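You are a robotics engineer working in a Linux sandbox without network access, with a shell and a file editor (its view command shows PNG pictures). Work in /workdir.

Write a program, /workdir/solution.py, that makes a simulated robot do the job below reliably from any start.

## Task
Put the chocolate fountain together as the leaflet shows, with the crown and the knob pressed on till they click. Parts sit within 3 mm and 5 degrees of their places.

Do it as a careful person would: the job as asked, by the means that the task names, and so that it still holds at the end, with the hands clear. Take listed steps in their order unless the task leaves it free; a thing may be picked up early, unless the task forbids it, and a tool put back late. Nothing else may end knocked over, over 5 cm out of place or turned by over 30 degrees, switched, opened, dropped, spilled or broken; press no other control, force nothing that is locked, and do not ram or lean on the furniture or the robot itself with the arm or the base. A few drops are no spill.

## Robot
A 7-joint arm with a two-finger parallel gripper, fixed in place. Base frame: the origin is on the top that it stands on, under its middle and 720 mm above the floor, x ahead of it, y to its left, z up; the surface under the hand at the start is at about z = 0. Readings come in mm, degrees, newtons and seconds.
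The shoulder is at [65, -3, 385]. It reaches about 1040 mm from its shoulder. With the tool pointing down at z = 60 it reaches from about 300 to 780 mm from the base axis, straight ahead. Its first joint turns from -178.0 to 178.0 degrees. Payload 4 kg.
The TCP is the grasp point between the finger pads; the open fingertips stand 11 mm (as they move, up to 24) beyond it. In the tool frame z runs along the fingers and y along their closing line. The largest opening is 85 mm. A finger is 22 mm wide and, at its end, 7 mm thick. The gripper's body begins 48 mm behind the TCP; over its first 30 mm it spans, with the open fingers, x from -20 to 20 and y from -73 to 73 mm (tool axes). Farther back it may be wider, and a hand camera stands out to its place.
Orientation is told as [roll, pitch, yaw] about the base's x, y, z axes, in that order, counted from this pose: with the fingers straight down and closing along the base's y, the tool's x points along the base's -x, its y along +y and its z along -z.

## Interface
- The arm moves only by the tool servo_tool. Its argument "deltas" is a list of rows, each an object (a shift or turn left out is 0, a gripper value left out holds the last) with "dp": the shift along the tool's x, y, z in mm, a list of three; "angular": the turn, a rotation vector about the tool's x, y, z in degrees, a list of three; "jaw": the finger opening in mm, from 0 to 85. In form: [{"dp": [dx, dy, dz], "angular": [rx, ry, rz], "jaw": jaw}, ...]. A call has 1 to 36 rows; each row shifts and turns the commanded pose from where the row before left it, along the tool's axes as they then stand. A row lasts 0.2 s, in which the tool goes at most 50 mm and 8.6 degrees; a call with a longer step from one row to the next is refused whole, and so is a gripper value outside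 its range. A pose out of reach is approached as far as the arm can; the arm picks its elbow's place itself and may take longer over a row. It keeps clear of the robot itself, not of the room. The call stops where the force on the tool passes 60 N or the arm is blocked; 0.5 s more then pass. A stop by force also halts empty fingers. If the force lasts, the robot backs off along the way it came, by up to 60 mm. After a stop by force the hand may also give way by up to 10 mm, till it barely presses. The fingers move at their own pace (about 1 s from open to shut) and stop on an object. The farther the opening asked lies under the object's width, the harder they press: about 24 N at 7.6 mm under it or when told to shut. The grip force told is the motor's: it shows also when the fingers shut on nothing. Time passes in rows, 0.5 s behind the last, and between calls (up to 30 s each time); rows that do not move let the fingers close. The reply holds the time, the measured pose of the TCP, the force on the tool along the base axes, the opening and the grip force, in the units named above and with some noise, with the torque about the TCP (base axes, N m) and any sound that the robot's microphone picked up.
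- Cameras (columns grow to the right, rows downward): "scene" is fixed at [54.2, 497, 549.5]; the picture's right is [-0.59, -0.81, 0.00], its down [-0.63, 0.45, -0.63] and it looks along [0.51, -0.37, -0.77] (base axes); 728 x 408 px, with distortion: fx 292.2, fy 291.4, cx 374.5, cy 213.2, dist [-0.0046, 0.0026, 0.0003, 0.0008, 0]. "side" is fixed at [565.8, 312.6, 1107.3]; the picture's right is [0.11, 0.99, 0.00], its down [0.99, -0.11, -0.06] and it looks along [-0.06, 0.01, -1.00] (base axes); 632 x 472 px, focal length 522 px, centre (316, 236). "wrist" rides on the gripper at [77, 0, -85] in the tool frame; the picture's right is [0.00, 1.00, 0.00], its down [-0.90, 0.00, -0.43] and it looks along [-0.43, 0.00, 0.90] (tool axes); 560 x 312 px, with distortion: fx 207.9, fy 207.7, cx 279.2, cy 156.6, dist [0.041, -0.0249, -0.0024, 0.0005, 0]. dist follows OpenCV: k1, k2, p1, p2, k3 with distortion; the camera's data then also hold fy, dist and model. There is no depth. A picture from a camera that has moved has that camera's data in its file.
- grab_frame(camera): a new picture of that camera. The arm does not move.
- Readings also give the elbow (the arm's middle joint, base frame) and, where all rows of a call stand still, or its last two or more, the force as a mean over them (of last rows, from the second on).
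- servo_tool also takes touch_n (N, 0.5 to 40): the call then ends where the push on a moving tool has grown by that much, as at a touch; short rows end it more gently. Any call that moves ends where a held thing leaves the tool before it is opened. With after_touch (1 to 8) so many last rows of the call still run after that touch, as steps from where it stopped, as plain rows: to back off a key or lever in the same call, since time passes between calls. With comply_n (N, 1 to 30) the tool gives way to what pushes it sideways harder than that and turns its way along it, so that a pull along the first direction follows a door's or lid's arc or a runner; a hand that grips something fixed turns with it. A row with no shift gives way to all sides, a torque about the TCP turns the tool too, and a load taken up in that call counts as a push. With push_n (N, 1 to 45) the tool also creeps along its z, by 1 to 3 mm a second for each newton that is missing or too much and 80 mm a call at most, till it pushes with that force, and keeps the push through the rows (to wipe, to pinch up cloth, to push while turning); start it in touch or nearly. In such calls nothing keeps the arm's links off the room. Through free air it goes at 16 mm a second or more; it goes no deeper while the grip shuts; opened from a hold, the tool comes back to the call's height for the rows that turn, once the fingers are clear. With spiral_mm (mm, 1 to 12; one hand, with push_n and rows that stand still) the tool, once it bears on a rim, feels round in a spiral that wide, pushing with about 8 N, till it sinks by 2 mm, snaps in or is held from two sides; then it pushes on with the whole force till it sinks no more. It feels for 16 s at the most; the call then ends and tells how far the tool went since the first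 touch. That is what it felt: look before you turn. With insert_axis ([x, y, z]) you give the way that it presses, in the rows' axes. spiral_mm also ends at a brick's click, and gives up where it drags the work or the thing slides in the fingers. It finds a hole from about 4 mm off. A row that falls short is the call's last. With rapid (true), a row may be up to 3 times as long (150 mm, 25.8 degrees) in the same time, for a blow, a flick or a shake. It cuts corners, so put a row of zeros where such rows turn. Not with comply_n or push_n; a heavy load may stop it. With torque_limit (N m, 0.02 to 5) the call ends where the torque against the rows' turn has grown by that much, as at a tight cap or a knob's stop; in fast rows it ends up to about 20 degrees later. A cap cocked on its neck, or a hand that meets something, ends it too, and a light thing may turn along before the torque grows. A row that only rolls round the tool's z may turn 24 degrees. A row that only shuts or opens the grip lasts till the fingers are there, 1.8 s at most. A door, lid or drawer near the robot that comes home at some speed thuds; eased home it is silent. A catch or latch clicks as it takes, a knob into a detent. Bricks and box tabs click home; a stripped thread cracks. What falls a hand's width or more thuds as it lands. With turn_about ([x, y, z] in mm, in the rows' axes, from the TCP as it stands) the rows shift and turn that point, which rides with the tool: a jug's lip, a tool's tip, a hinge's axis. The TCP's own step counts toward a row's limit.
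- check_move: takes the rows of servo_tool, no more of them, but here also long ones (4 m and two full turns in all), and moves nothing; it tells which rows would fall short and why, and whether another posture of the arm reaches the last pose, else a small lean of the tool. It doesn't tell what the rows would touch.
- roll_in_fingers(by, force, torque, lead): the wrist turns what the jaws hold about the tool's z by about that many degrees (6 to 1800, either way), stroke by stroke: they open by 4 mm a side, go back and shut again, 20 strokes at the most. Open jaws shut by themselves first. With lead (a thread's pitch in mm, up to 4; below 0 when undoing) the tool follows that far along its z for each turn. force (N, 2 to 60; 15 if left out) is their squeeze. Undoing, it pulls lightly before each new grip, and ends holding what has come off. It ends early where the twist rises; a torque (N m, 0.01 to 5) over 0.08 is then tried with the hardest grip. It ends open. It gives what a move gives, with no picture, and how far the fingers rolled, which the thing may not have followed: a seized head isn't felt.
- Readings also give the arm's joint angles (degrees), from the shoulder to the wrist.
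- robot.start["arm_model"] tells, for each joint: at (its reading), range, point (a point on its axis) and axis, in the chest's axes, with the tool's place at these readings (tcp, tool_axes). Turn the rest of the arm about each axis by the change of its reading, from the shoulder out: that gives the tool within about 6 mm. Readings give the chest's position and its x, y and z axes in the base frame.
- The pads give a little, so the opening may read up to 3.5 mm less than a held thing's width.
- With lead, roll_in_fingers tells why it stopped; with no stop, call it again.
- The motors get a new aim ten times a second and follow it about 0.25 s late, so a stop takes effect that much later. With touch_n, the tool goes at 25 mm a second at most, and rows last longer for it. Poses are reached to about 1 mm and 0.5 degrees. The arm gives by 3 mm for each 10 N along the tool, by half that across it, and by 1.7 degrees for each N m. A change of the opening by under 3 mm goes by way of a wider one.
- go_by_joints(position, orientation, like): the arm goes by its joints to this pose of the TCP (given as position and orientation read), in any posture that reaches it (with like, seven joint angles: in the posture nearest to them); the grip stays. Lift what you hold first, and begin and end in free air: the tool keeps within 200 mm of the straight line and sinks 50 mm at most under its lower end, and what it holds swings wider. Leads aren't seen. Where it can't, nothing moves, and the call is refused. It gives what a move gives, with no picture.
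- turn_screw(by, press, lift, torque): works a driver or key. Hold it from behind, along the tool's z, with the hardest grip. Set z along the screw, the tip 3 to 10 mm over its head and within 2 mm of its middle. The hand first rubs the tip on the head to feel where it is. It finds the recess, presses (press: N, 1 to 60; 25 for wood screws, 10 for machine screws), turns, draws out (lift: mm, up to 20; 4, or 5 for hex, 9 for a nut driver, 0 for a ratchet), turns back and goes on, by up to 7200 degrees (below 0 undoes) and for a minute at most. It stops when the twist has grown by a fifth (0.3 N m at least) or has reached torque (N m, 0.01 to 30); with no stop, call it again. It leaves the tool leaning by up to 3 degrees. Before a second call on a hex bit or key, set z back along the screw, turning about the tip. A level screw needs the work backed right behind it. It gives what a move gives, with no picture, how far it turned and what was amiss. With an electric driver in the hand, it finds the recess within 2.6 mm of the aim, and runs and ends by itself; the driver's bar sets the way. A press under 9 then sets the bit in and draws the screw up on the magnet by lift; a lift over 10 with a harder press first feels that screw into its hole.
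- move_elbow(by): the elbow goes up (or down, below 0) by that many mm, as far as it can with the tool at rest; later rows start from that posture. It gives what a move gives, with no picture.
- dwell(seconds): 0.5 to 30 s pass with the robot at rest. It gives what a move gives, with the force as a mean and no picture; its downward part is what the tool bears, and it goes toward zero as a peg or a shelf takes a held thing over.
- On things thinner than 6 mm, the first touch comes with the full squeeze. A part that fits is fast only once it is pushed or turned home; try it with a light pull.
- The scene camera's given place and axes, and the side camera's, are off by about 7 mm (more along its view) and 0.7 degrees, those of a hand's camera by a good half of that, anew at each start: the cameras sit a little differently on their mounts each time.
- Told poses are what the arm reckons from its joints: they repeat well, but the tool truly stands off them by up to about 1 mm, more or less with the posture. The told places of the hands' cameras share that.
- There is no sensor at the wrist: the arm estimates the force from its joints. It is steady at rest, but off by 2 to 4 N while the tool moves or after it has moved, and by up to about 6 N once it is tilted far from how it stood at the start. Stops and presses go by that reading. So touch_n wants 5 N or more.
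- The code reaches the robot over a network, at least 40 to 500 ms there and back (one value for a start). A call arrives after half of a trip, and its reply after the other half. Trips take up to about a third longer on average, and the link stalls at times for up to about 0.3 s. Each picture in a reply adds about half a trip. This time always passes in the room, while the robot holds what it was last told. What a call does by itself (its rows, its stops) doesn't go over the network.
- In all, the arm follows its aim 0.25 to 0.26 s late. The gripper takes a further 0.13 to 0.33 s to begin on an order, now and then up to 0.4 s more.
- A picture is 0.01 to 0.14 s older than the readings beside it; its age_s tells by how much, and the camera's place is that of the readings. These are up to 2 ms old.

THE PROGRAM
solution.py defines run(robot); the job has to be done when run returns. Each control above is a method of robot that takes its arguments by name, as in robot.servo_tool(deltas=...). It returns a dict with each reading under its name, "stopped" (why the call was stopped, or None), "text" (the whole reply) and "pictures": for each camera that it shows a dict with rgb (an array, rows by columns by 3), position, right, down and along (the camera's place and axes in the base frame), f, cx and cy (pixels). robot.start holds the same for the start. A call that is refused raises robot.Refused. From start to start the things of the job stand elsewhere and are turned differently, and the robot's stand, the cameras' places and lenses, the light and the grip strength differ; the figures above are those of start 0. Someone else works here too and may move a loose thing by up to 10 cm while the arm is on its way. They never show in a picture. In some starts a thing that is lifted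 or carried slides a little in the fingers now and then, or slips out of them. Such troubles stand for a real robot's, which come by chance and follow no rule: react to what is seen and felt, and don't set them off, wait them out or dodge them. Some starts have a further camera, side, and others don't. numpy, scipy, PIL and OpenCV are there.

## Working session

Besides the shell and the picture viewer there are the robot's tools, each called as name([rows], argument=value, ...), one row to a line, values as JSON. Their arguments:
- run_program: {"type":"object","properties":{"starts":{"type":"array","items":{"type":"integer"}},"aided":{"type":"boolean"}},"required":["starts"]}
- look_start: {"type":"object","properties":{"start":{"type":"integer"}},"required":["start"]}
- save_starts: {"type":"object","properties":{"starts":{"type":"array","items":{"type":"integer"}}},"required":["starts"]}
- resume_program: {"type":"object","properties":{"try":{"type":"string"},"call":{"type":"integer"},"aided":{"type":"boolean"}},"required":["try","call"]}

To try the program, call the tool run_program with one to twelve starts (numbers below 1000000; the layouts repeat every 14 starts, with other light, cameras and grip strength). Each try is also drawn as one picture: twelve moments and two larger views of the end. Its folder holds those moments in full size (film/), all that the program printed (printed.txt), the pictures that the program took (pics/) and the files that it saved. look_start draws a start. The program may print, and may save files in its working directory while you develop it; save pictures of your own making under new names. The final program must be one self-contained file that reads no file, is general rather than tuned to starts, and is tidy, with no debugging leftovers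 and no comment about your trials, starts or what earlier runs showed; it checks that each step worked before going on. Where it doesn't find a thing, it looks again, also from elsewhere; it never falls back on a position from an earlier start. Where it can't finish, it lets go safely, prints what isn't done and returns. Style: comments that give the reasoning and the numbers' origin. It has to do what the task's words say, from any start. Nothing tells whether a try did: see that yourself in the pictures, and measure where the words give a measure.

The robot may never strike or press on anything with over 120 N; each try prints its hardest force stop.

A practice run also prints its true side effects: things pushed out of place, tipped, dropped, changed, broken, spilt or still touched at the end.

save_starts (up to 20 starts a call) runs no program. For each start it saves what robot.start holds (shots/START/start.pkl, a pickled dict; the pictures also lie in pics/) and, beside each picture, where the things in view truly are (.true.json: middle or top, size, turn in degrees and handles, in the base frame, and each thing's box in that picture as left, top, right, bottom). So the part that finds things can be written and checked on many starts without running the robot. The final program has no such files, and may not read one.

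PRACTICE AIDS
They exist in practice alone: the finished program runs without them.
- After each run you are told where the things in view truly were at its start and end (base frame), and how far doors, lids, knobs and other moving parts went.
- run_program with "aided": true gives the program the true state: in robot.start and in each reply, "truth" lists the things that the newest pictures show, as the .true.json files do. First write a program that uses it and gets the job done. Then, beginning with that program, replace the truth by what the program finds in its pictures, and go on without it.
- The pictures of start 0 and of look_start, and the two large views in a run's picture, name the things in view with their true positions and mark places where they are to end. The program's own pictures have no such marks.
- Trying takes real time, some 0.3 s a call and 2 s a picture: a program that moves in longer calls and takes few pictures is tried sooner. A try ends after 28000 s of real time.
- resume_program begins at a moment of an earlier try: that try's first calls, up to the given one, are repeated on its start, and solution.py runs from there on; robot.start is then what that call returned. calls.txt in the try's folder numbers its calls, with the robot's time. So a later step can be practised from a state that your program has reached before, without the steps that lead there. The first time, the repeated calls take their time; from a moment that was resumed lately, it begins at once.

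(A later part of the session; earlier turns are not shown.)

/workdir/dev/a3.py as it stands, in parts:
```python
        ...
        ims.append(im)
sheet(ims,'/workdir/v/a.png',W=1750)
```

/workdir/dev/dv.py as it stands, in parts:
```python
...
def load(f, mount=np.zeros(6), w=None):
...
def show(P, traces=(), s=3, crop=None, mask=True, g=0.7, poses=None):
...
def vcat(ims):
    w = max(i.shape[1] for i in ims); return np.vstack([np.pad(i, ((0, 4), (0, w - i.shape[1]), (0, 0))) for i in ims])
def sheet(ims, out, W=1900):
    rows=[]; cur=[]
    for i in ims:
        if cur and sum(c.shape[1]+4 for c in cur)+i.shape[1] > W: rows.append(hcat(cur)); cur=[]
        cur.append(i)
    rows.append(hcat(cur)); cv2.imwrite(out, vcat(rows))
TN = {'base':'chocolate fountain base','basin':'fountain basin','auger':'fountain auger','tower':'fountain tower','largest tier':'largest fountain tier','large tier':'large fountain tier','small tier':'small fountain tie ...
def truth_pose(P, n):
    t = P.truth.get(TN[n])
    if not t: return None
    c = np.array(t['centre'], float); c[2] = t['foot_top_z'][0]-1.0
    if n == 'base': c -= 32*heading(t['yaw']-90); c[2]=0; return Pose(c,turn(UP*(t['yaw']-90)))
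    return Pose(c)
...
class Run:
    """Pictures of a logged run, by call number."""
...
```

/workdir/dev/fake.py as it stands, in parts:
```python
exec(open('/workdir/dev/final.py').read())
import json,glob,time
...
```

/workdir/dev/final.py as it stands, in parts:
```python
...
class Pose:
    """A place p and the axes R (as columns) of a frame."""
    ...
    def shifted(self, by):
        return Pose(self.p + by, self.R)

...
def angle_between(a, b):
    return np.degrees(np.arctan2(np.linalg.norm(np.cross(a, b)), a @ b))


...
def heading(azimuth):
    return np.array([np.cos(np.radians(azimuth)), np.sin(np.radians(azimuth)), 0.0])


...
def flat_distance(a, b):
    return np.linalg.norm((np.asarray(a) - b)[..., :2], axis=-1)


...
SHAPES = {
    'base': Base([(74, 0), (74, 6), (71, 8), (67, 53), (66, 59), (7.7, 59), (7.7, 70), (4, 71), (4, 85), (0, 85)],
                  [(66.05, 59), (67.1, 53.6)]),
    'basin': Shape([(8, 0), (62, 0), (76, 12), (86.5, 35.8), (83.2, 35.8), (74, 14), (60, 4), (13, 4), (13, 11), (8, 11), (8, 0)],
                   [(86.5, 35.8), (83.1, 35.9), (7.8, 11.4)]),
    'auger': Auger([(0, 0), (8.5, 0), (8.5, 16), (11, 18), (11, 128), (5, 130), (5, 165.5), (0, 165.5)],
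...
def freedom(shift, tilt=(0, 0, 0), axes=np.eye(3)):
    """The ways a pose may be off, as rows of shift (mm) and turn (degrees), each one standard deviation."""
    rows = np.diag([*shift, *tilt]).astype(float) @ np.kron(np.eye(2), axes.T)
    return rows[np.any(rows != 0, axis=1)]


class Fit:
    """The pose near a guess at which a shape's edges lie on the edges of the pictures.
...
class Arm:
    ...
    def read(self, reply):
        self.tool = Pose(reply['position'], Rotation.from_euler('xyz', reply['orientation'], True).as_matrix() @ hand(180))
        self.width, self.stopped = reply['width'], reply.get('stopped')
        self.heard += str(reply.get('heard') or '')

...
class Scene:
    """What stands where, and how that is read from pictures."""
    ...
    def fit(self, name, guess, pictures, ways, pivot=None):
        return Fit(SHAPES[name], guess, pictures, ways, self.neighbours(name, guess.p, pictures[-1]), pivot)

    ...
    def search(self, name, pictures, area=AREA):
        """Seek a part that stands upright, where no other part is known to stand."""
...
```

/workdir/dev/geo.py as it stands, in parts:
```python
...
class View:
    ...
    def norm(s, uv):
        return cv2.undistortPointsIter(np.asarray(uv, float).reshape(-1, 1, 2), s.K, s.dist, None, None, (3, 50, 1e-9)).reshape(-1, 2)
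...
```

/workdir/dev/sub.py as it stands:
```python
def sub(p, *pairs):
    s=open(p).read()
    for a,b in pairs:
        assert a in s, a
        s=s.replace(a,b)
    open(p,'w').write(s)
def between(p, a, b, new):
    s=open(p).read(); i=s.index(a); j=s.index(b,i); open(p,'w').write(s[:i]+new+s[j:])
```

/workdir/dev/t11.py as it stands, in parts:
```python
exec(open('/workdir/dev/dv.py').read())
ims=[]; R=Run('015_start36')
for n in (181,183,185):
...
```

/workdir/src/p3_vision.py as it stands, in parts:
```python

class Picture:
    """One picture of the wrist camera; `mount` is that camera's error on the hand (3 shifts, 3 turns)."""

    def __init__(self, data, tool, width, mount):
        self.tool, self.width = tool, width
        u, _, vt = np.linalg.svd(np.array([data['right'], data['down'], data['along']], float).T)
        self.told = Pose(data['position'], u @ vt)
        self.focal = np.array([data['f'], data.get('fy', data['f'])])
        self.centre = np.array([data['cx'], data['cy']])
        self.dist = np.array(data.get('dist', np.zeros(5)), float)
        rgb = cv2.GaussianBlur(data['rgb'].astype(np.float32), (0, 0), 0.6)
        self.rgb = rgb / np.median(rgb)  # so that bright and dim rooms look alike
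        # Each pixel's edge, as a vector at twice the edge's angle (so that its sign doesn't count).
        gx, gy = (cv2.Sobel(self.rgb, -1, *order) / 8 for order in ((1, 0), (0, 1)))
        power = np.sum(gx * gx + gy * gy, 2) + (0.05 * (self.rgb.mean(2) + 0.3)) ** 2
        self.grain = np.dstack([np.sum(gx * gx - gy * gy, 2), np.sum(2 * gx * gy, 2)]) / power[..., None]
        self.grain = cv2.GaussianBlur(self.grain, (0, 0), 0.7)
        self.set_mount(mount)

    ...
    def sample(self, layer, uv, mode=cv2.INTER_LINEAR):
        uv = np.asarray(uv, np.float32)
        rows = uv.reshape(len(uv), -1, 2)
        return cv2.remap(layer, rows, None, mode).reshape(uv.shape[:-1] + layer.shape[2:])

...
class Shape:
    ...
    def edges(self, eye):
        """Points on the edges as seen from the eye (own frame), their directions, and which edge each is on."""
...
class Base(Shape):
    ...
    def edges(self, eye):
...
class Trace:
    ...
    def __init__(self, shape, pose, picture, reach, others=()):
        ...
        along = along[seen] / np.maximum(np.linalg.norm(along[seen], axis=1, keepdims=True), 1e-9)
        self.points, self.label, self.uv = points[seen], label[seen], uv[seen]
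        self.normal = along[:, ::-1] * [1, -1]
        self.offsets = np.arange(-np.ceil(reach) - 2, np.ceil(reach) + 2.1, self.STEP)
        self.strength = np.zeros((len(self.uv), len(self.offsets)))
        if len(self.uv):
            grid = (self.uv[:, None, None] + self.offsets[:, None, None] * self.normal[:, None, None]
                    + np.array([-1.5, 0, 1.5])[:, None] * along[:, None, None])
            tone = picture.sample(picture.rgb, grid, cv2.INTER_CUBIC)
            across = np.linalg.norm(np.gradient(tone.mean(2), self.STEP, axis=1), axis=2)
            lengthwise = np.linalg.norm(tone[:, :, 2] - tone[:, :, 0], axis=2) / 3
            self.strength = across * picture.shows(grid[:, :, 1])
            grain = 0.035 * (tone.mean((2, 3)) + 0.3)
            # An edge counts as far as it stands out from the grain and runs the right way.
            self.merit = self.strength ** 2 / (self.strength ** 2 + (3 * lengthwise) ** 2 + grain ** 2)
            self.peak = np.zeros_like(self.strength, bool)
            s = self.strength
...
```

```bash
cd /workdir && cat > /tmp/a.py <<'E'
import sys; sys.path.insert(0,'/workdir/dev')
from dv import *
ims=[]
for d in ('018_start68','015_start36','015_start13','013_start27'):
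    r=Run(d); ns=list(r.by)[:2]
    for n in ns:
        P=r[n]; t=truth_pose(P,'smallest tier'); f=Fit(SHAPES['smallest tier'],t,[P],freedom((1,1,0.5)))
        im=show(P,f.traces,9,'auto',mask=False); cv2.putText(im,f'{f.quality:.2f} {np.round(f.pose.p-t.p,1)}',(4,34),0,0.5,(0,255,255),1); ims.append(im)
sheet(ims,'/workdir/v/a.png',2200)
E
python3 /tmp/a.py
```

```text
(no output)
```

View /workdir/v/a.png

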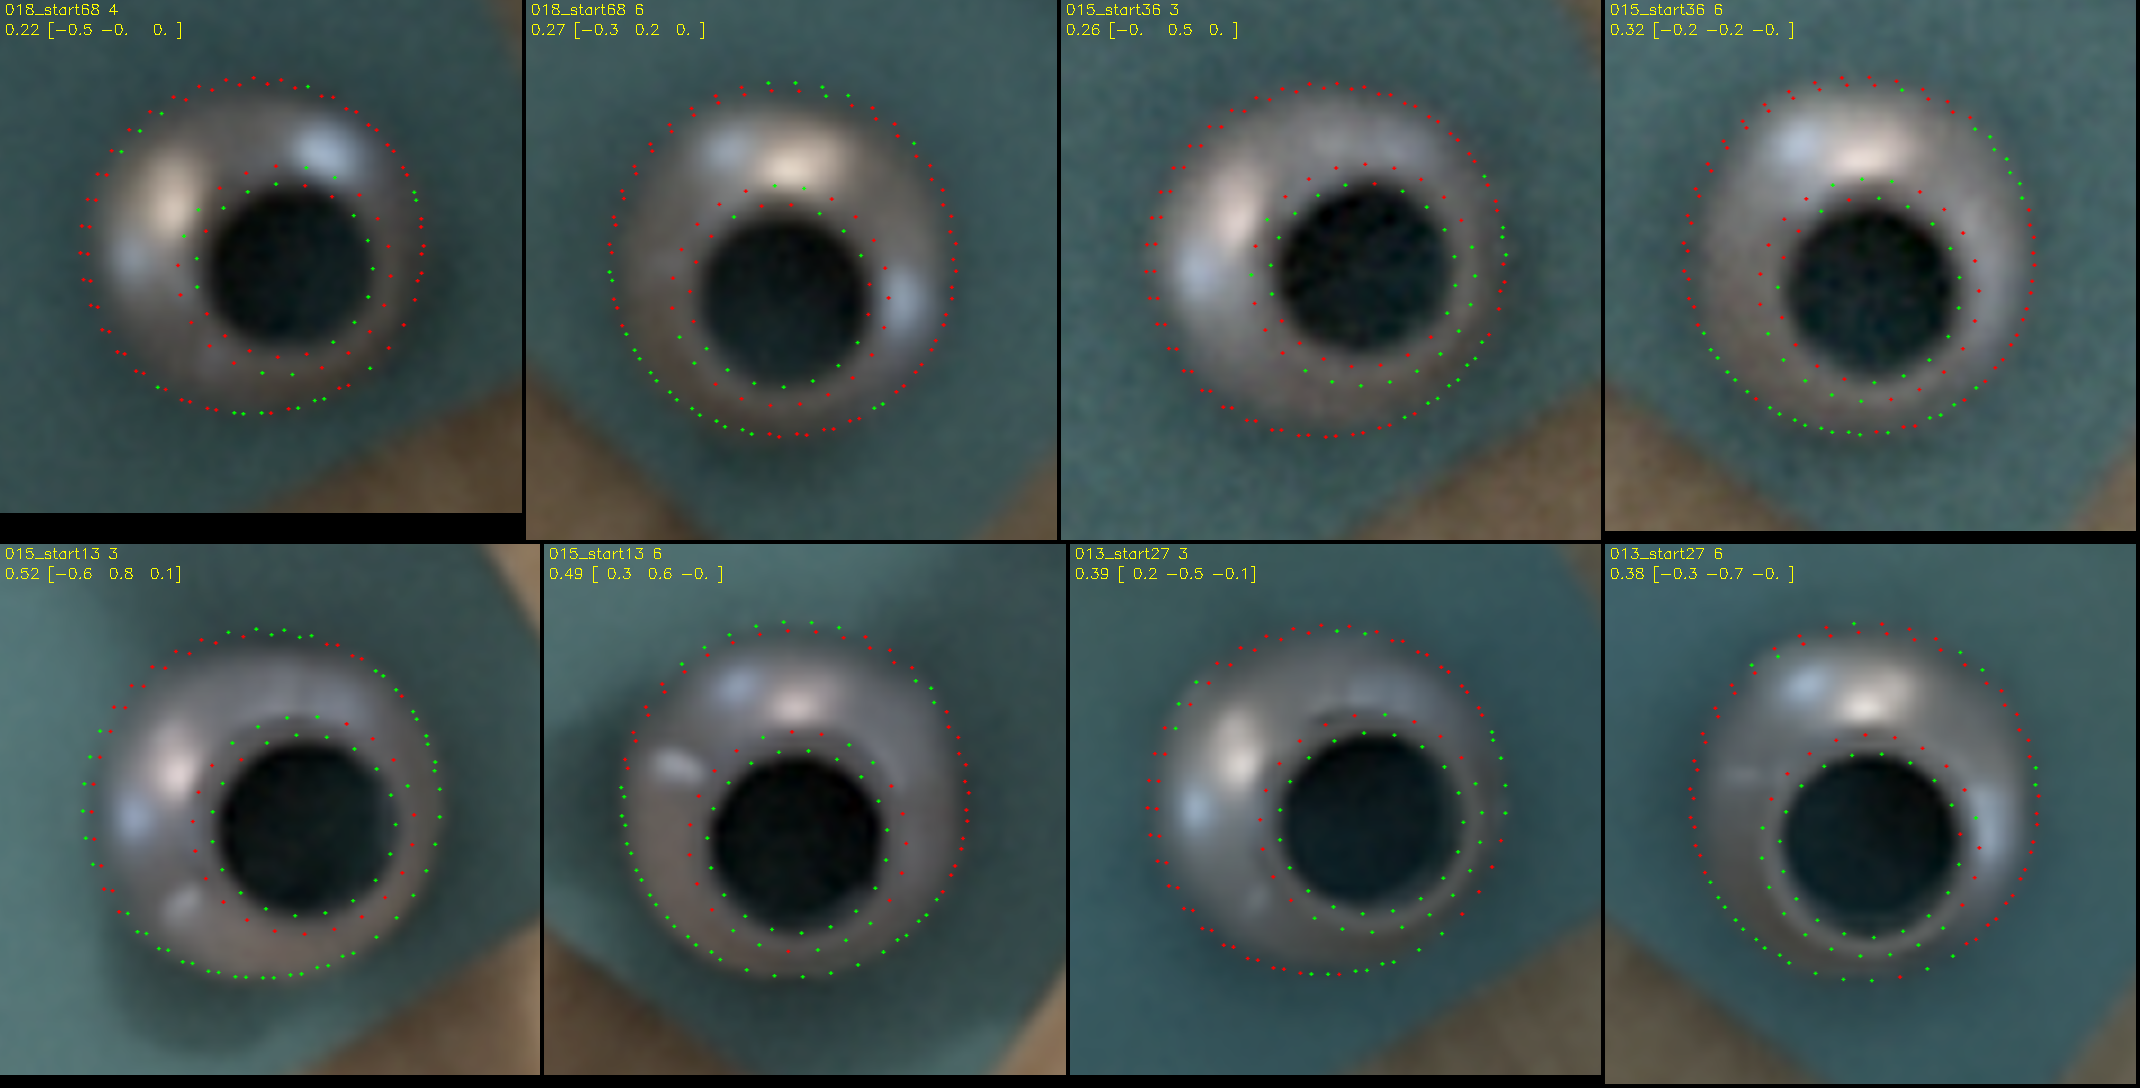

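```bash
cd /workdir && cat > /tmp/a.py <<'E'
import glob,re,os,collections,numpy as np
Q=collections.defaultdict(list)
for d in sorted(glob.glob('/workdir/runs/01[4-8]_start*')):
    if not os.path.exists(d+'/log.txt'): continue
    phase='survey'; best={}; cur=None; k=0
    for l in open(d+'/log.txt'):
        if l.startswith('FETCH'): phase='fetch'; cur=l[6:].strip()
        elif l.startswith('TAKEN'): phase='held'
        elif l.startswith('INSPECT'): phase='inspect'
        elif l.startswith('LOOK_FOR'): phase='lookfor'
        elif ' grip ' in l and phase=='held': phase='verify'
        m=re.search(r'fit ([a-z ]+) \[(\d+)\] q([\d.]+) n(\d+) sh([\d.]+) \[([-\d. ]+)\].*TRUE\[([-\d. ]+)\]',l)
        if m and phase not in('survey','lookfor'):
            e=np.linalg.norm(np.array(m[6].split(),float)[:2]-np.array(m[7].split(),float))
            if e>6: continue
            role=phase+':'+m[1]+('' if m[1]==cur or phase=='inspect' else ' guide')
            key=(role,m[2]); best[key]=max(best.get(key,(0,)),(float(m[3]),int(m[4])))
    for (role,n),(q,c) in best.items():
        if c>0: Q[role].append((q,os.path.basename(d).replace('_start','/')+'#'+n))
for r,v in sorted(Q.items()):
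    v.sort(); print(f'{r:28s} n{len(v):4d} med {v[len(v)//2][0]:.2f} p5 {v[len(v)//20][0]:.2f}',' '.join(f'{q:.2f}({n})' for q,n in v[:4]))
E
python3 /tmp/a.py
```

```text
fetch:auger                  n 138 med 0.73 p5 0.64 0.58(016/47#54) 0.59(016/46#54) 0.59(016/47#85) 0.60(014/14#110)
fetch:auger guide            n   1 med 0.71 p5 0.71 0.71(015/35#56)
fetch:basin                  n 269 med 0.58 p5 0.46 0.43(014/14#67) 0.44(014/14#81) 0.44(018/65#37) 0.45(014/14#33)
fetch:crown                  n 111 med 0.74 p5 0.51 0.49(014/14#309) 0.49(014/14#349) 0.49(014/14#390) 0.50(014/14#430)
fetch:knob                   n  84 med 0.82 p5 0.68 0.58(014/14#457) 0.59(014/14#645) 0.59(014/14#745) 0.60(014/14#553)
fetch:large tier             n  92 med 0.81 p5 0.67 0.56(014/14#183) 0.57(014/14#205) 0.65(014/2#176) 0.66(014/14#185)
fetch:largest tier           n  87 med 0.77 p5 0.68 0.60(014/14#160) 0.64(014/14#165) 0.65(014/2#153) 0.68(014/13#184)
fetch:small tier             n  84 med 0.64 p5 0.51 0.31(015/36#181) 0.37(014/13#226) 0.37(015/13#153) 0.50(015/37#153)
fetch:smallest tier          n  90 med 0.65 p5 0.50 0.37(015/36#268) 0.44(014/13#250) 0.46(014/14#275) 0.47(015/13#178)
fetch:tower                  n 111 med 0.72 p5 0.58 0.56(014/14#134) 0.56(016/47#115) 0.56(017/50#111) 0.57(014/14#136)
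fetch:tower guide            n  54 med 0.63 p5 0.53 0.51(014/14#110) 0.51(015/36#77) 0.53(016/47#54) 0.54(016/47#85)
held:auger                   n  89 med 0.61 p5 0.44 0.39(018/62#142) 0.42(015/38#63) 0.44(015/38#65) 0.44(017/52#74)
held:base guide              n 242 med 0.83 p5 0.64 0.32(015/35#132) 0.50(015/36#88) 0.52(014/14#559) 0.56(015/37#63)
held:basin                   n  52 med 0.47 p5 0.43 0.27(014/13#119) 0.29(014/14#98) 0.43(015/34#42) 0.44(015/39#43)
held:basin guide             n 214 med 0.59 p5 0.42 0.38(014/14#121) 0.38(014/14#363) 0.38(017/50#72) 0.39(014/14#320)
held:crown                   n  84 med 0.65 p5 0.56 0.52(015/36#304) 0.54(015/36#302) 0.55(014/14#361) 0.56(014/14#320)
held:knob                    n 106 med 0.65 p5 0.49 0.47(014/14#522) 0.47(015/13#240) 0.47(015/13#293) 0.48(016/38#290)
held:large tier              n  72 med 0.68 p5 0.60 0.58(015/36#161) 0.59(014/14#216) 0.60(016/38#134) 0.60(017/40#152)
held:largest tier            n  71 med 0.62 p5 0.52 0.51(014/14#171) 0.51(014/14#173) 0.51(016/41#113) 0.52(016/35#145)
held:small tier              n  77 med 0.66 p5 0.55 0.52(014/14#265) 0.52(015/36#256) 0.54(015/36#254) 0.55(016/40#168)
held:smallest tier           n  70 med 0.59 p5 0.47 0.45(015/36#279) 0.46(016/40#190) 0.47(014/14#286) 0.47(017/40#202)
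held:tower                   n 108 med 0.66 p5 0.58 0.52(015/36#112) 0.53(014/14#149) 0.53(015/36#116) 0.54(014/2#142)
held:tower guide             n 360 med 0.56 p5 0.40 0.18(014/14#401) 0.24(014/14#320) 0.30(016/48#207) 0.31(014/14#441)
inspect:auger                n  29 med 0.51 p5 0.39 0.38(018/62#198) 0.39(018/62#170) 0.39(018/62#184) 0.40(018/62#212)
inspect:base                 n 190 med 0.77 p5 0.64 0.59(018/61#615) 0.60(017/58#210) 0.61(016/35#294) 0.62(016/35#246)
inspect:basin                n 130 med 0.62 p5 0.48 0.43(014/14#630) 0.44(014/14#730) 0.45(014/14#380) 0.46(014/14#339)
verify:auger                 n  35 med 0.60 p5 0.51 0.49(016/38#73) 0.51(017/52#82) 0.53(015/33#75) 0.54(016/48#75)
verify:basin                 n  45 med 0.57 p5 0.49 0.47(018/64#73) 0.48(018/61#54) 0.49(016/47#50) 0.50(016/35#81)
verify:crown                 n  32 med 0.67 p5 0.53 0.51(017/40#236) 0.53(017/50#264) 0.56(014/14#449) 0.56(015/36#312)
verify:knob                  n  31 med 0.69 p5 0.62 0.46(015/36#337) 0.62(017/40#261) 0.62(017/54#269) 0.63(016/38#298)
verify:large tier            n  35 med 0.57 p5 0.49 0.48(017/57#163) 0.49(017/50#185) 0.50(016/40#143) 0.51(014/14#226)
verify:largest tier          n  35 med 0.89 p5 0.83 0.83(014/2#172) 0.83(016/43#156) 0.83(016/46#124) 0.83(017/50#161)
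verify:small tier            n  35 med 0.52 p5 0.42 0.38(015/36#264) 0.42(015/37#173) 0.45(015/39#173) 0.45(017/40#186)
verify:smallest tier         n  35 med 0.40 p5 0.32 0.24(014/14#296) 0.32(015/34#206) 0.32(016/40#200) 0.34(017/40#211)
verify:tower                 n  36 med 0.65 p5 0.53 0.51(015/36#124) 0.53(014/14#157) 0.56(016/47#138) 0.57(014/2#150)
```

```bash
cd /workdir && grep -nE 'fit small(est)? tier' runs/015_start36/log.txt | awk '{print $3,$4,$5,$6,$7,$8,$9,$10,$11}' | sed -n '1,200p' | cut -c1-90 | awk 'NR%3==2' | head -50; cat > /tmp/a.py <<'E'
import sys; sys.path.insert(0,'/workdir/dev')
from dv import *
ims=[]
for d,n,name in (('015_start36',181,'small tier'),('015_start36',268,'smallest tier'),('015_start13',153,'small tier'),('014_start14',296,'smallest tier')):
    r=Run(d)
    P=r[n]; t=truth_pose(P,name); f=Fit(SHAPES[name],t,[P],freedom((1,1,0.5)))
    im=show(P,f.traces,5,'auto',mask=False); cv2.putText(im,f'{f.quality:.2f} {np.round(f.pose.p-t.p,1)}',(4,34),0,0.5,(0,255,255),1); ims.append(im)
sheet(ims,'/workdir/v/a.png',2400)
E
python3 /tmp/a.py
```

```text
small tier [6, 3] q0.34 n279 sh1.00 [484.2 568.3
smallest tier [3, 6] q0.32 n240 sh1.00 [326.3 712.1
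smallest tier [10, 12] q0.23 n229 sh1.00 [507.1 91.6
smallest tier [10, 12] q0.17 n228 sh1.00 [517.0 92.1
smallest tier [12, 10] q0.14 n74 sh0.69 [481.2 -103.1
smallest tier [8, 12] q0.20 n197 sh0.99 [496.5 381.6
smallest tier [24, 22] q0.33 n219 sh1.00 [322.6 714.0
small tier [181] q0.31 n149 sh1.00 [477.5 565.8 -0.8]
small tier [190] q0.34 n149 sh1.00 [479.4 563.4 -0.7]
small tier [205, 207] q0.37 n302 sh1.00 [478.2 566.2
small tier [212] q0.32 n149 sh1.00 [477.4 566.1 -0.7]
small tier [227, 229] q0.38 n302 sh1.00 [479.1 566.8
small tier [234] q0.31 n149 sh1.00 [477.0 565.7 -0.8]
small tier [243] q0.33 n149 sh1.00 [479.5 562.8 -0.7]
small tier [245] q0.39 n270 sh0.96 [479.3 566.6 -0.8]
small tier [248] q0.42 n256 sh0.84 [479.5 566.9 -0.7]
small tier [245, 248] q0.40 n526 sh0.96 [479.4 566.9
small tier [254] q0.53 n197 sh0.67 [390.8 360.5 241.0]
small tier [256] q0.52 n194 sh0.65 [390.2 361.3 192.8]
smallest tier [268] q0.34 n125 sh1.00 [325.9 713.6 8.0]
smallest tier [270] q0.52 n258 sh1.00 [323.6 710.1 7.5]
smallest tier [273] q0.67 n261 sh0.88 [323.3 709.8 8.2]
smallest tier [270, 273] q0.58 n521 sh1.00 [323.4 709.8
smallest tier [279] q0.45 n194 sh0.65 [391.7 361.1 252.8]
smallest tier [281] q0.52 n193 sh0.65 [390.5 361.2 223.7]
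smallest tier [287] q0.35 n192 sh0.84 [390.8 361.4 183.2]
```

View /workdir/v/a.png

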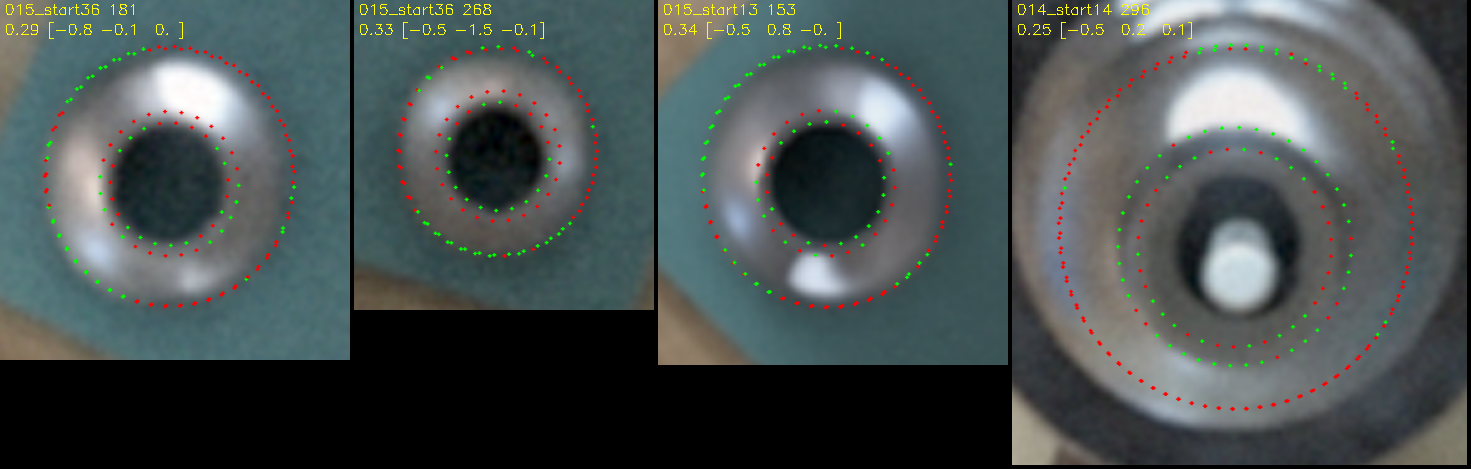

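```bash
cd /workdir && cat > /tmp/a.py <<'E'
import sys; sys.path.insert(0,'/workdir/dev')
from dv import *
ims=[]
for d,n,name in (('015_start36',245,'small tier'),('015_start36',270,'smallest tier'),('018_start68',4,'smallest tier')):
    r=Run(d)
    P=r[n]; t=truth_pose(P,name); f=Fit(SHAPES[name],t,[P],freedom((1,1,0.5)))
    uv=f.traces[0].uv; a=np.maximum(uv.min(0)-10,0).astype(int); b=(uv.max(0)+10).astype(int); s=560/(b-a).max()
    rgb=P.rgb[a[1]:b[1],a[0]:b[0]]; L=rgb.mean(2); ch=(rgb[...,0]-rgb[...,1])/(L+0.15)
    def up(x): return cv2.resize(x,None,fx=s,fy=s,interpolation=cv2.INTER_CUBIC)
    A=np.clip(up(rgb[...,::-1])*110,0,255).astype(np.uint8); B=cv2.cvtColor(np.clip(up(ch)*400+170,0,255).astype(np.uint8),cv2.COLOR_GRAY2BGR)
    for im in (A,B):
        for u,v in (uv-a+.5)*s-.5: cv2.circle(im,(int(u),int(v)),1,(0,0,255),-1)
    ims.append(vcat([A,B])); print(f.quality, f.pose.p-t.p)
sheet(ims,'/workdir/v/a.png',2400)
E
python3 /tmp/a.py
```

```text
0.5611663521116133 [-0.03307764 -0.21452437 -0.13804109]
0.5232443436180971 [-0.38342213  0.02530929 -0.57044083]
0.22211993202897945 [-0.47031311 -0.0263609   0.00242604]
```

View /workdir/v/a.png

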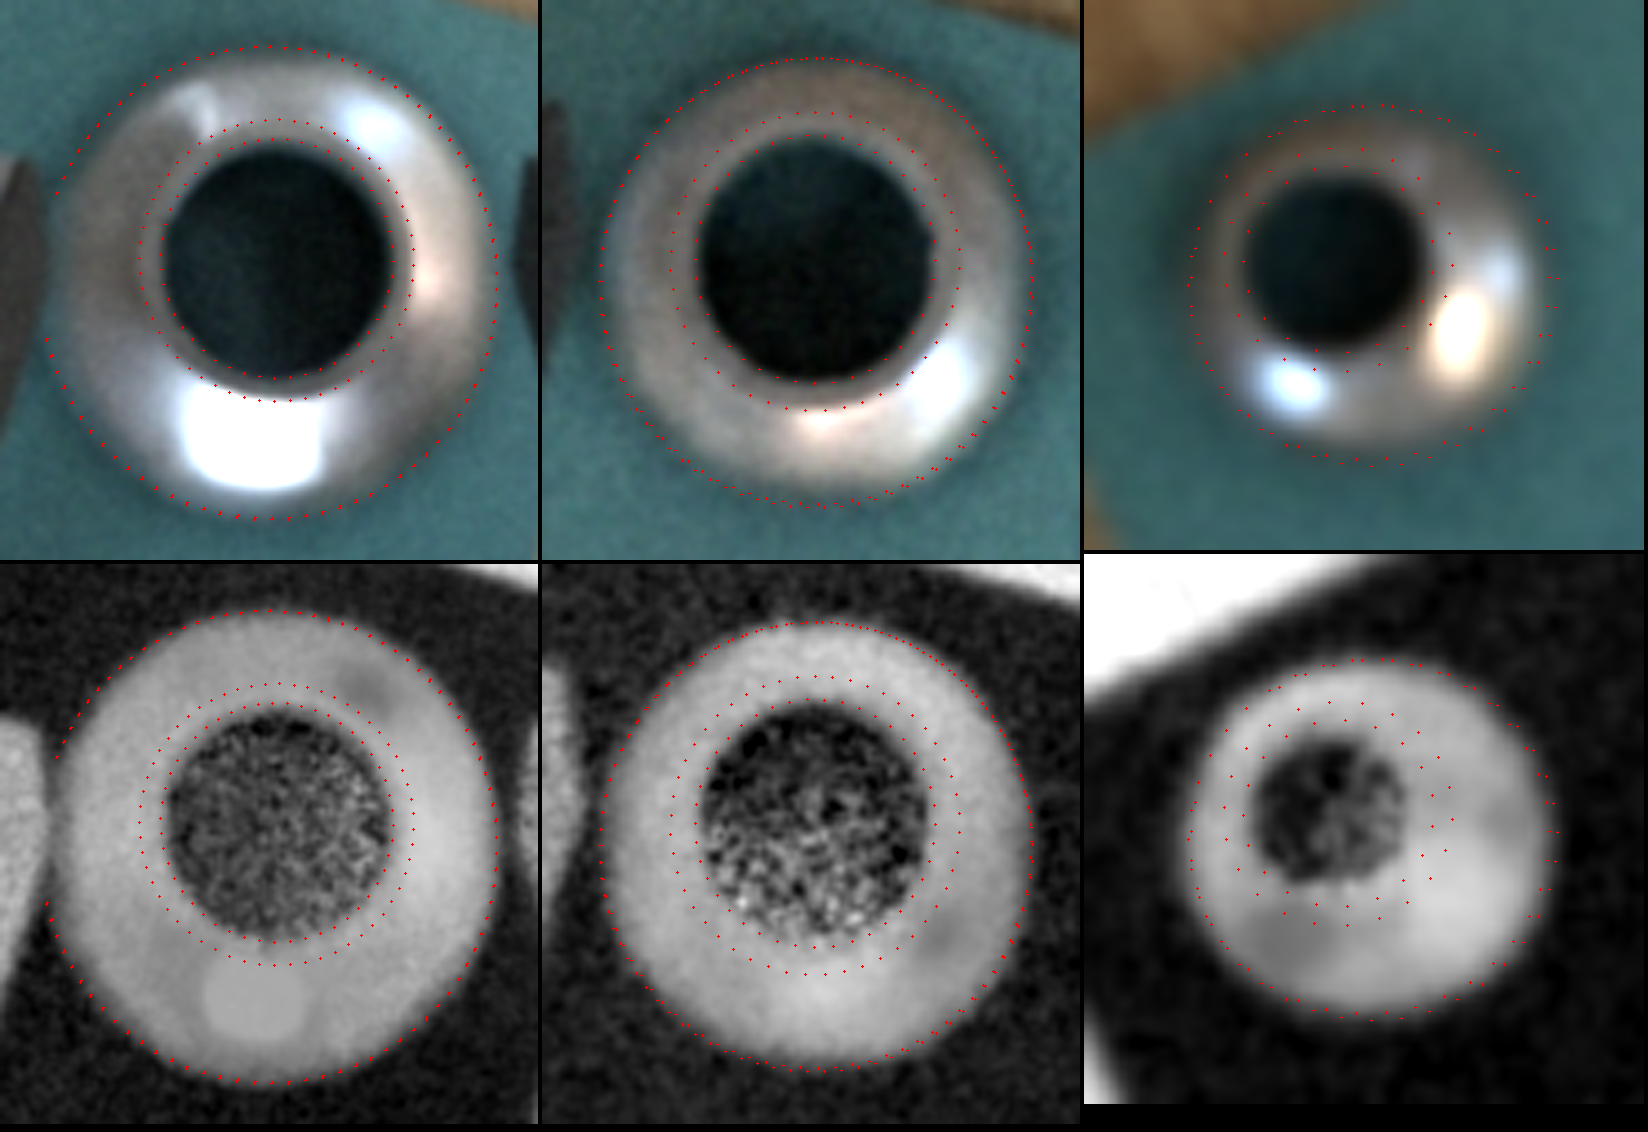

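```bash
cd /workdir && cat > /tmp/e.py <<'E'
exec(open('/workdir/dev/sub.py').read())
sub('src/p3_vision.py',
("""        # Each pixel's edge, as a vector at twice the edge's angle (so that its sign doesn't count).
        gx, gy = (cv2.Sobel(self.rgb, -1, *order) / 8 for order in ((1, 0), (0, 1)))
""","""        # Steel fades into the boards in brightness but not in colour, so colour counts more for edges.
        grey = self.rgb.mean(2, keepdims=True)
        self.tone = grey + COLOUR_GAIN * (self.rgb - grey)
        # Each pixel's edge, as a vector at twice the edge's angle (so that its sign doesn't count).
        gx, gy = (cv2.Sobel(self.tone, -1, *order) / 8 for order in ((1, 0), (0, 1)))
"""),
("tone = picture.sample(picture.rgb, grid, cv2.INTER_CUBIC)","tone = picture.sample(picture.tone, grid, cv2.INTER_CUBIC)"),
("class Picture:", "COLOUR_GAIN = 1\n\n\nclass Picture:"))
E
python3 /tmp/e.py; cat > dev/bench.py <<'E'
exec(open('/workdir/dev/dv.py').read())
import collections
gains=eval(sys.argv[1]); runs=sys.argv[2].split(','); out=[]
rng=np.random.default_rng(0)
for d in runs:
    r=Run(d)
    for n in list(r.by)[:62]:
        m=r.by[n]; s=Scene(); s.built=list(m['built']); s.loose={k:Pose(*p) for k,p in m['loose'].items()}
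        s.base=m['base'] and Pose(*m['base']); s.held=m['held']; s.in_hand=m['in_hand'] and Pose(*m['in_hand'])
        Ps={}
        for g in gains:
            COLOUR_GAIN=g; Ps[g]=r[n]
        P=Ps[gains[0]]
        for name in TN:
            t=truth_pose(P,name)
            if t is None or P.truth[TN[name]]['tilt']>2: continue
            dist=np.linalg.norm(t.p-P.camera.p)
            state='held' if name==s.held else 'built' if name in s.built or name=='base' else 'far' if dist>280 else 'near'
            if name=='base' and 'basin' in s.built and dist>300: continue
            if state=='built' and name not in ('base','basin','tower') and name!=s.built[-1]: continue
            if state in('far','near') and angle_between(t.p-P.camera.p,P.camera.axis)>30: continue
            if state=='near' and flat_distance(t.p,P.tool.p)<30 and t.p[2]>20: state='verify'
            if state=='built' and flat_distance(t.p,P.tool.p)>130: continue
            off=t.shifted(rng.uniform(15,60)*heading(rng.uniform(0,360)))
            row=[]
            for g in gains:
                f=s.fit(name,t,[Ps[g]],freedom((1.5,1.5,1 if state=='held' else 0.5)))
                if f.count<15 or (f.share<0.5 and state!='built'): break
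                ff=s.fit(name,off,[Ps[g]],freedom((3,3,0.5)))
                row.append((f.quality,ff.quality if ff.count>15 and ff.share>.3 else np.nan,*(f.pose.p-t.p)))
            if len(row)==len(gains): out.append((name,state,d,n,np.array(row)))
pickle.dump(out,open(sys.argv[3],'wb'))
E
cat > dev/bench_show.py <<'E'
import pickle,sys,numpy as np,collections
out=sum((pickle.load(open(f,'rb')) for f in sys.argv[1:]),[]); G=collections.defaultdict(list)
for name,state,d,n,row in out: G[name,state].append(row)
for k,v in sorted(G.items()):
    v=np.array(v); print(f'{k[0]:13s} {k[1]:6s} n{len(v):3d}',' | '.join(f'min {v[:,i,0].min():.2f} p10 {np.percentile(v[:,i,0],10):.2f} med {np.median(v[:,i,0]):.2f} F{np.nanpercentile(v[:,i,1],95):.2f} e{np.sqrt(np.mean(v[:,i,2:4]**2)):.2f}' for i in range(v.shape[1])))
E
(python3 dev/bench.py '(1,2,3)' 018_start68,015_start36,017_start40,017_start50,016_start47 /tmp/b1.pkl & python3 dev/bench.py '(1,2,3)' 014_start14,015_start13,015_start33,017_start42,017_start57 /tmp/b2.pkl; wait) 2>&1 | tail; python3 dev/bench_show.py /tmp/b1.pkl /tmp/b2.pkl 2>/dev/null
```

```text
auger         built  n  9 min 0.50 p10 0.55 med 0.63 F0.20 e0.70 | min 0.50 p10 0.54 med 0.62 F0.18 e0.69 | min 0.49 p10 0.54 med 0.62 F0.18 e0.69
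auger         far    n 61 min 0.37 p10 0.48 med 0.61 F0.28 e0.86 | min 0.37 p10 0.49 med 0.61 F0.24 e0.86 | min 0.37 p10 0.49 med 0.62 F0.24 e0.85
auger         held   n 23 min 0.46 p10 0.50 med 0.61 F0.25 e0.90 | min 0.46 p10 0.51 med 0.60 F0.25 e0.89 | min 0.49 p10 0.50 med 0.60 F0.25 e0.89
auger         near   n 10 min 0.62 p10 0.64 med 0.68 F0.33 e0.78 | min 0.63 p10 0.66 med 0.70 F0.34 e0.78 | min 0.64 p10 0.68 med 0.72 F0.35 e0.77
base          built  n 59 min 0.55 p10 0.61 med 0.74 F0.37 e0.93 | min 0.54 p10 0.62 med 0.73 F0.39 e0.93 | min 0.52 p10 0.61 med 0.74 F0.31 e0.93
basin         built  n172 min 0.37 p10 0.45 med 0.58 F0.23 e1.00 | min 0.33 p10 0.44 med 0.58 F0.22 e0.99 | min 0.35 p10 0.44 med 0.56 F0.21 e0.96
basin         far    n 47 min 0.44 p10 0.46 med 0.56 F0.26 e0.89 | min 0.43 p10 0.47 med 0.56 F0.24 e0.90 | min 0.43 p10 0.48 med 0.55 F0.24 e0.89
basin         held   n  8 min 0.43 p10 0.43 med 0.45 F0.15 e0.85 | min 0.44 p10 0.44 med 0.46 F0.15 e0.84 | min 0.44 p10 0.45 med 0.46 F0.16 e0.85
basin         near   n 57 min 0.43 p10 0.44 med 0.53 F0.17 e0.74 | min 0.45 p10 0.47 med 0.53 F0.18 e0.73 | min 0.44 p10 0.47 med 0.52 F0.19 e0.73
basin         verify n  8 min 0.47 p10 0.48 med 0.52 F0.19 e0.93 | min 0.47 p10 0.48 med 0.52 F0.17 e0.97 | min 0.45 p10 0.46 med 0.50 F0.20 e1.00
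crown         far    n 94 min 0.28 p10 0.44 med 0.51 F0.16 e0.81 | min 0.29 p10 0.47 med 0.50 F0.17 e0.84 | min 0.30 p10 0.46 med 0.50 F0.16 e0.88
crown         held   n 10 min 0.55 p10 0.57 med 0.63 F0.45 e0.69 | min 0.56 p10 0.56 med 0.60 F0.44 e0.69 | min 0.55 p10 0.56 med 0.57 F0.44 e0.70
crown         near   n 19 min 0.45 p10 0.50 med 0.66 F0.17 e0.83 | min 0.45 p10 0.48 med 0.64 F0.16 e0.83 | min 0.46 p10 0.49 med 0.60 F0.17 e0.83
crown         verify n  5 min 0.51 p10 0.51 med 0.61 F0.21 e0.73 | min 0.51 p10 0.52 med 0.61 F0.18 e0.73 | min 0.48 p10 0.50 med 0.60 F0.17 e0.73
knob          far    n113 min 0.38 p10 0.54 med 0.65 F0.18 e0.91 | min 0.41 p10 0.56 med 0.65 F0.17 e0.92 | min 0.38 p10 0.55 med 0.65 F0.18 e0.91
knob          held   n  8 min 0.39 p10 0.50 med 0.59 F0.25 e1.09 | min 0.39 p10 0.51 med 0.59 F0.26 e1.09 | min 0.41 p10 0.52 med 0.60 F0.26 e1.09
knob          near   n 19 min 0.55 p10 0.59 med 0.71 F0.20 e1.02 | min 0.57 p10 0.61 med 0.72 F0.21 e1.02 | min 0.56 p10 0.62 med 0.72 F0.23 e1.04
knob          verify n  3 min 0.61 p10 0.61 med 0.62 F0.32 e1.27 | min 0.61 p10 0.61 med 0.63 F0.32 e1.26 | min 0.60 p10 0.61 med 0.65 F0.19 e1.25
large tier    built  n 10 min 0.45 p10 0.46 med 0.49 F0.37 e1.31 | min 0.42 p10 0.45 med 0.50 F0.35 e1.17 | min 0.41 p10 0.45 med 0.50 F0.35 e1.16
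large tier    far    n 48 min 0.38 p10 0.49 med 0.59 F0.19 e1.32 | min 0.43 p10 0.55 med 0.63 F0.16 e1.34 | min 0.46 p10 0.58 med 0.65 F0.18 e1.35
large tier    held   n 18 min 0.51 p10 0.58 med 0.63 F0.17 e0.73 | min 0.51 p10 0.60 med 0.65 F0.17 e0.74 | min 0.52 p10 0.59 med 0.65 F0.17 e0.73
large tier    near   n 20 min 0.65 p10 0.69 med 0.77 F0.20 e1.04 | min 0.73 p10 0.75 med 0.78 F0.19 e1.04 | min 0.75 p10 0.75 med 0.78 F0.18 e1.04
large tier    verify n  9 min 0.35 p10 0.43 med 0.50 F0.26 e0.54 | min 0.34 p10 0.42 med 0.50 F0.24 e0.55 | min 0.34 p10 0.40 med 0.49 F0.25 e0.53
largest tier  built  n 18 min 0.42 p10 0.56 med 0.77 F0.22 e0.92 | min 0.41 p10 0.54 med 0.76 F0.23 e0.92 | min 0.38 p10 0.54 med 0.76 F0.22 e0.92
largest tier  far    n 56 min 0.53 p10 0.56 med 0.66 F0.19 e1.19 | min 0.55 p10 0.59 med 0.69 F0.19 e1.21 | min 0.55 p10 0.58 med 0.69 F0.18 e1.20
largest tier  held   n  9 min 0.50 p10 0.51 med 0.58 F0.17 e0.88 | min 0.51 p10 0.52 med 0.58 F0.17 e0.88 | min 0.52 p10 0.52 med 0.58 F0.15 e0.88
largest tier  near   n 21 min 0.62 p10 0.68 med 0.74 F0.21 e0.82 | min 0.66 p10 0.69 med 0.77 F0.20 e0.83 | min 0.68 p10 0.70 med 0.77 F0.19 e0.83
largest tier  verify n  9 min 0.82 p10 0.83 med 0.88 F0.21 e0.94 | min 0.81 p10 0.82 med 0.88 F0.21 e0.94 | min 0.81 p10 0.81 med 0.87 F0.20 e0.95
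small tier    built  n 10 min 0.43 p10 0.46 med 0.56 F0.18 e0.87 | min 0.42 p10 0.47 med 0.55 F0.18 e0.87 | min 0.41 p10 0.48 med 0.54 F0.17 e0.87
small tier    far    n102 min 0.29 p10 0.35 med 0.44 F0.20 e1.33 | min 0.29 p10 0.40 med 0.48 F0.20 e1.27 | min 0.36 p10 0.43 med 0.52 F0.20 e1.23
small tier    held   n 15 min 0.55 p10 0.58 med 0.64 F0.16 e0.83 | min 0.54 p10 0.60 med 0.65 F0.15 e0.82 | min 0.54 p10 0.59 med 0.64 F0.16 e0.82
small tier    near   n 16 min 0.44 p10 0.49 med 0.62 F0.21 e0.86 | min 0.52 p10 0.56 med 0.66 F0.19 e0.87 | min 0.55 p10 0.59 med 0.68 F0.19 e0.87
small tier    verify n  7 min 0.42 p10 0.43 med 0.47 F0.27 e0.79 | min 0.43 p10 0.44 med 0.48 F0.26 e0.82 | min 0.44 p10 0.44 med 0.50 F0.26 e0.82
smallest tier built  n 13 min 0.23 p10 0.31 med 0.41 F0.17 e1.13 | min 0.26 p10 0.30 med 0.41 F0.16 e1.17 | min 0.26 p10 0.29 med 0.39 F0.16 e0.92
smallest tier far    n 59 min 0.25 p10 0.29 med 0.43 F0.23 e1.23 | min 0.32 p10 0.35 med 0.46 F0.21 e1.07 | min 0.37 p10 0.41 med 0.50 F0.20 e1.10
smallest tier held   n 10 min 0.46 p10 0.50 med 0.60 F0.23 e0.82 | min 0.47 p10 0.51 med 0.59 F0.23 e0.82 | min 0.48 p10 0.50 med 0.59 F0.23 e0.83
smallest tier near   n 34 min 0.48 p10 0.56 med 0.62 F0.19 e1.09 | min 0.53 p10 0.57 med 0.64 F0.19 e1.08 | min 0.57 p10 0.59 med 0.65 F0.18 e1.08
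smallest tier verify n  5 min 0.33 p10 0.34 med 0.39 F0.20 e1.20 | min 0.33 p10 0.33 med 0.37 F0.20 e1.18 | min 0.33 p10 0.33 med 0.35 F0.20 e1.25
tower         built  n110 min 0.33 p10 0.40 med 0.53 F0.17 e0.81 | min 0.34 p10 0.40 med 0.52 F0.17 e0.81 | min 0.31 p10 0.39 med 0.51 F0.17 e0.80
tower         far    n 72 min 0.35 p10 0.44 med 0.56 F0.20 e0.75 | min 0.35 p10 0.45 med 0.57 F0.21 e0.75 | min 0.36 p10 0.44 med 0.57 F0.20 e0.75
tower         held   n 27 min 0.48 p10 0.53 med 0.59 F0.20 e0.71 | min 0.48 p10 0.52 med 0.58 F0.20 e0.71 | min 0.48 p10 0.51 med 0.58 F0.20 e0.71
tower         near   n 18 min 0.57 p10 0.60 med 0.67 F0.17 e0.70 | min 0.58 p10 0.60 med 0.67 F0.17 e0.70 | min 0.59 p10 0.60 med 0.68 F0.18 e0.70
```

```bash
cd /workdir && for s in 63 65 69 60; do echo "== $s"; grep -B3 -A0 'TROUBLE the arm fell' runs/018_start$s/log.txt | cut -c1-250 | head -9; done; echo; grep -E 'TAKEN|PICKED' runs/018_start6[346]/log.txt | cut -c1-220 | grep auger | sed -n '2,7p;17,21p'
```

```text
== 63
  #494 t885 step[0.0 0.0 22.9] {'pace': 48} p[167.8 81.3 318.0] err[0.8 0.2 0.0] [0.2 -0.2 -0.0] F[2 1 -0] w85.1  
  #495 t886 step[30.8 -84.7 0.0] {'pace': 48, 'jaw': 85} p[197.9 -3.4 317.9] err[-0.7 -0.0 -0.1] [0.3 0.2 -0.0] F[0 2 1] w85.1  
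  #496 t888 step[0.7 0.0 -83.3] {} p[198.7 -3.4 274.0] err[0.1 -0.0 39.4] [0.2 0.2 -0.0] F[0 -0 1] w85.1  
TROUBLE the arm fell short of its goal
--
  #502 t897 step[0.0 0.0 158.6] {'pace': 48} p[394.9 342.5 318.5] err[-0.1 -0.4 0.5] [0.1 -0.2 0.5] F[1 -0 -1] w85.1  [47 27 2 87 -1 65 -14]
  #503 t901 step[-202.1 -393.9 -0.5] {'pace': 48, 'jaw': 85} p[194.3 -51.8 317.5] err[1.5 -0.4 -0.5] [0.0 0.0 0.0] F[1 1 0] w85.1  [25 -33 34 142 14 59 29]
  #504 t902 step[-1.5 0.4 -39.5] {} p[193.2 -51.9 298.3] err[0.4 -0.5 20.3] [0.0 0.0 0.0] F[1 -1 0] w85.1  
TROUBLE the arm fell short of its goal
== 65
  #446 LOOK
  #447 t935 step[0.0 0.0 24.9] {'pace': 48} p[136.5 179.6 318.1] err[0.0 0.1 0.1] [-0.1 0.2 0.0] F[0 0 -0] w84.7  
  #448 t936 step[-45.2 -77.9 -0.1] {'pace': 48, 'jaw': 85} p[107.1 128.6 318.1] err[15.8 26.9 0.1] [-0.1 0.1 -0.1] F[-1 -0 0] w84.7  
TROUBLE the arm fell short of its goal
--
CANDIDATES auger ['0.32 [16.0 56.7 11.6] tilt[1.5 -16.6]', '0.30 [20.2 175.5 6.9] tilt[-3.7 -57.2]', '0.29 [18.3 72.5 12.9] tilt[-0.6 -31.8]']  TRUE[362.0 55.0] z[4.0, 39.0] yaw9.0 tilt90
  #465 t987 step[0.0 0.0 60.4] {'pace': 48} p[45.1 238.5 337.9] err[-0.5 -0.5 -0.1] [0.2 0.0 0.1] F[-0 1 -0] w84.7  
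  #466 t988 step[-80.5 -226.7 0.1] {'pace': 48, 'jaw': 85} p[42.4 230.7 337.9] err[77.8 218.9 -0.1] [10.1 3.7 -80.2] F[-0 -0 -1] w84.7  [26 -24 -49 130 -20 57 5]
TROUBLE the arm fell short of its goal
== 69
  #235 t510 step[0.0 0.0 21.9] {'pace': 48} p[178.7 63.2 318.3] err[0.0 0.3 0.3] [0.1 -0.2 -0.0] F[-2 2 -1] w85.2  
  #236 t511 step[15.5 -88.9 -0.3] {'pace': 48, 'jaw': 85} p[194.8 -25.8 317.6] err[0.6 -0.1 -0.4] [0.4 0.3 -0.0] F[-0 2 -1] w85.2  
  #237 t513 step[-0.6 0.1 -82.0] {} p[194.6 -25.6 274.5] err[0.4 0.1 38.9] [-0.3 0.1 0.0] F[-1 2 0] w85.2  
TROUBLE the arm fell short of its goal
--
  #243 t524 step[0.0 0.0 178.4] {'pace': 48} p[377.3 335.5 338.5] err[-0.5 0.0 0.5] [0.1 -0.1 0.1] F[-0 1 -1] w85.2  [51 24 6 89 -3 67 -46]
  #244 t528 step[-202.9 -417.6 -0.5] {'pace': 48, 'jaw': 85} p[174.6 -81.8 336.0] err[0.2 0.3 -2.0] [0.1 -0.1 0.0] F[1 1 0] w85.2  [37 -46 34 139 24 72 1]
  #245 t529 step[-0.2 -0.3 -58.0] {} p[174.7 -82.6 300.0] err[0.3 -0.5 22.0] [-0.5 0.3 -0.1] F[1 1 -0] w85.2  
TROUBLE the arm fell short of its goal
== 60
  #289 t573 step[0.0 0.0 228.6] {'pace': 30} p[457.5 196.9 284.7] err[-0.5 0.2 -0.5] [0.0 0.0 0.0] F[-0 1 -1] w25.8  [51 35 24 86 3 73 -82]
  #290 t576 step[4.6 15.2 11.3] {'pace': 30, 'jaw': None} p[460.1 204.5 291.6] err[-2.0 -7.6 -4.4] [33.7 1.3 35.0] F[1 1 0] w25.8  
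  #291 t576 step[2.0 7.6 -240.2] {'pace': 20} p[461.0 205.4 286.9] err[-1.1 -6.7 235.5] [32.8 0.9 34.9] F[0 1 -0] w25.8  [50 65 32 48 2 118 -117]
TROUBLE the arm fell short of its goal

runs/018_start63/log.txt:PICKED auger True [463.7 210.2 11.3] tilt[27.9 50.0]  TRUE[504.0 283.0] z[-1.0, 25.0] yaw61.0 tilt90
runs/018_start63/log.txt:PICKED auger True [277.2 40.5 19.0] tilt[56.4 10.2]  TRUE[360.0 56.0] z[6.0, 36.0] yaw10.0 tilt90
runs/018_start63/log.txt:PICKED auger False [281.8 40.9 21.1] tilt[56.3 10.3]  TRUE[362.0 56.0] z[6.0, 36.0] yaw10.0 tilt90
runs/018_start63/log.txt:PICKED auger True [280.5 40.9 18.4] tilt[56.4 10.2]  TRUE[362.0 56.0] z[6.0, 36.0] yaw10.0 tilt90
runs/018_start63/log.txt:PICKED auger True [279.5 41.3 19.3] tilt[56.5 9.8]  TRUE[362.0 56.0] z[6.0, 36.0] yaw10.0 tilt90
runs/018_start63/log.txt:PICKED auger False [281.1 40.7 21.7] tilt[56.4 10.0]  TRUE[361.0 55.0] z[6.0, 36.0] yaw10.0 tilt90
runs/018_start66/log.txt:TAKEN auger Way(azimuth=0, lean=0, hold=140, width=9.6, cost=0) [-1.4 0.0 164.0] tilt[0.4 -0.2]
runs/018_start66/log.txt:PICKED auger True [475.8 301.2 10.7] tilt[53.5 -20.6]  TRUE[553.0 271.0] z[-2.0, 27.0] yaw-21.0 tilt90
runs/018_start66/log.txt:PICKED auger True [290.9 41.2 19.1] tilt[56.3 10.4]  TRUE[373.0 55.0] z[6.0, 36.0] yaw10.0 tilt90
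runs/018_start66/log.txt:PICKED auger True [289.1 42.9 19.6] tilt[56.4 10.0]  TRUE[371.0 56.0] z[6.0, 36.0] yaw10.0 tilt90
runs/018_start66/log.txt:PICKED auger True [290.2 41.6 19.7] tilt[56.4 10.1]  TRUE[372.0 55.0] z[6.0, 36.0] yaw10.0 tilt90
```

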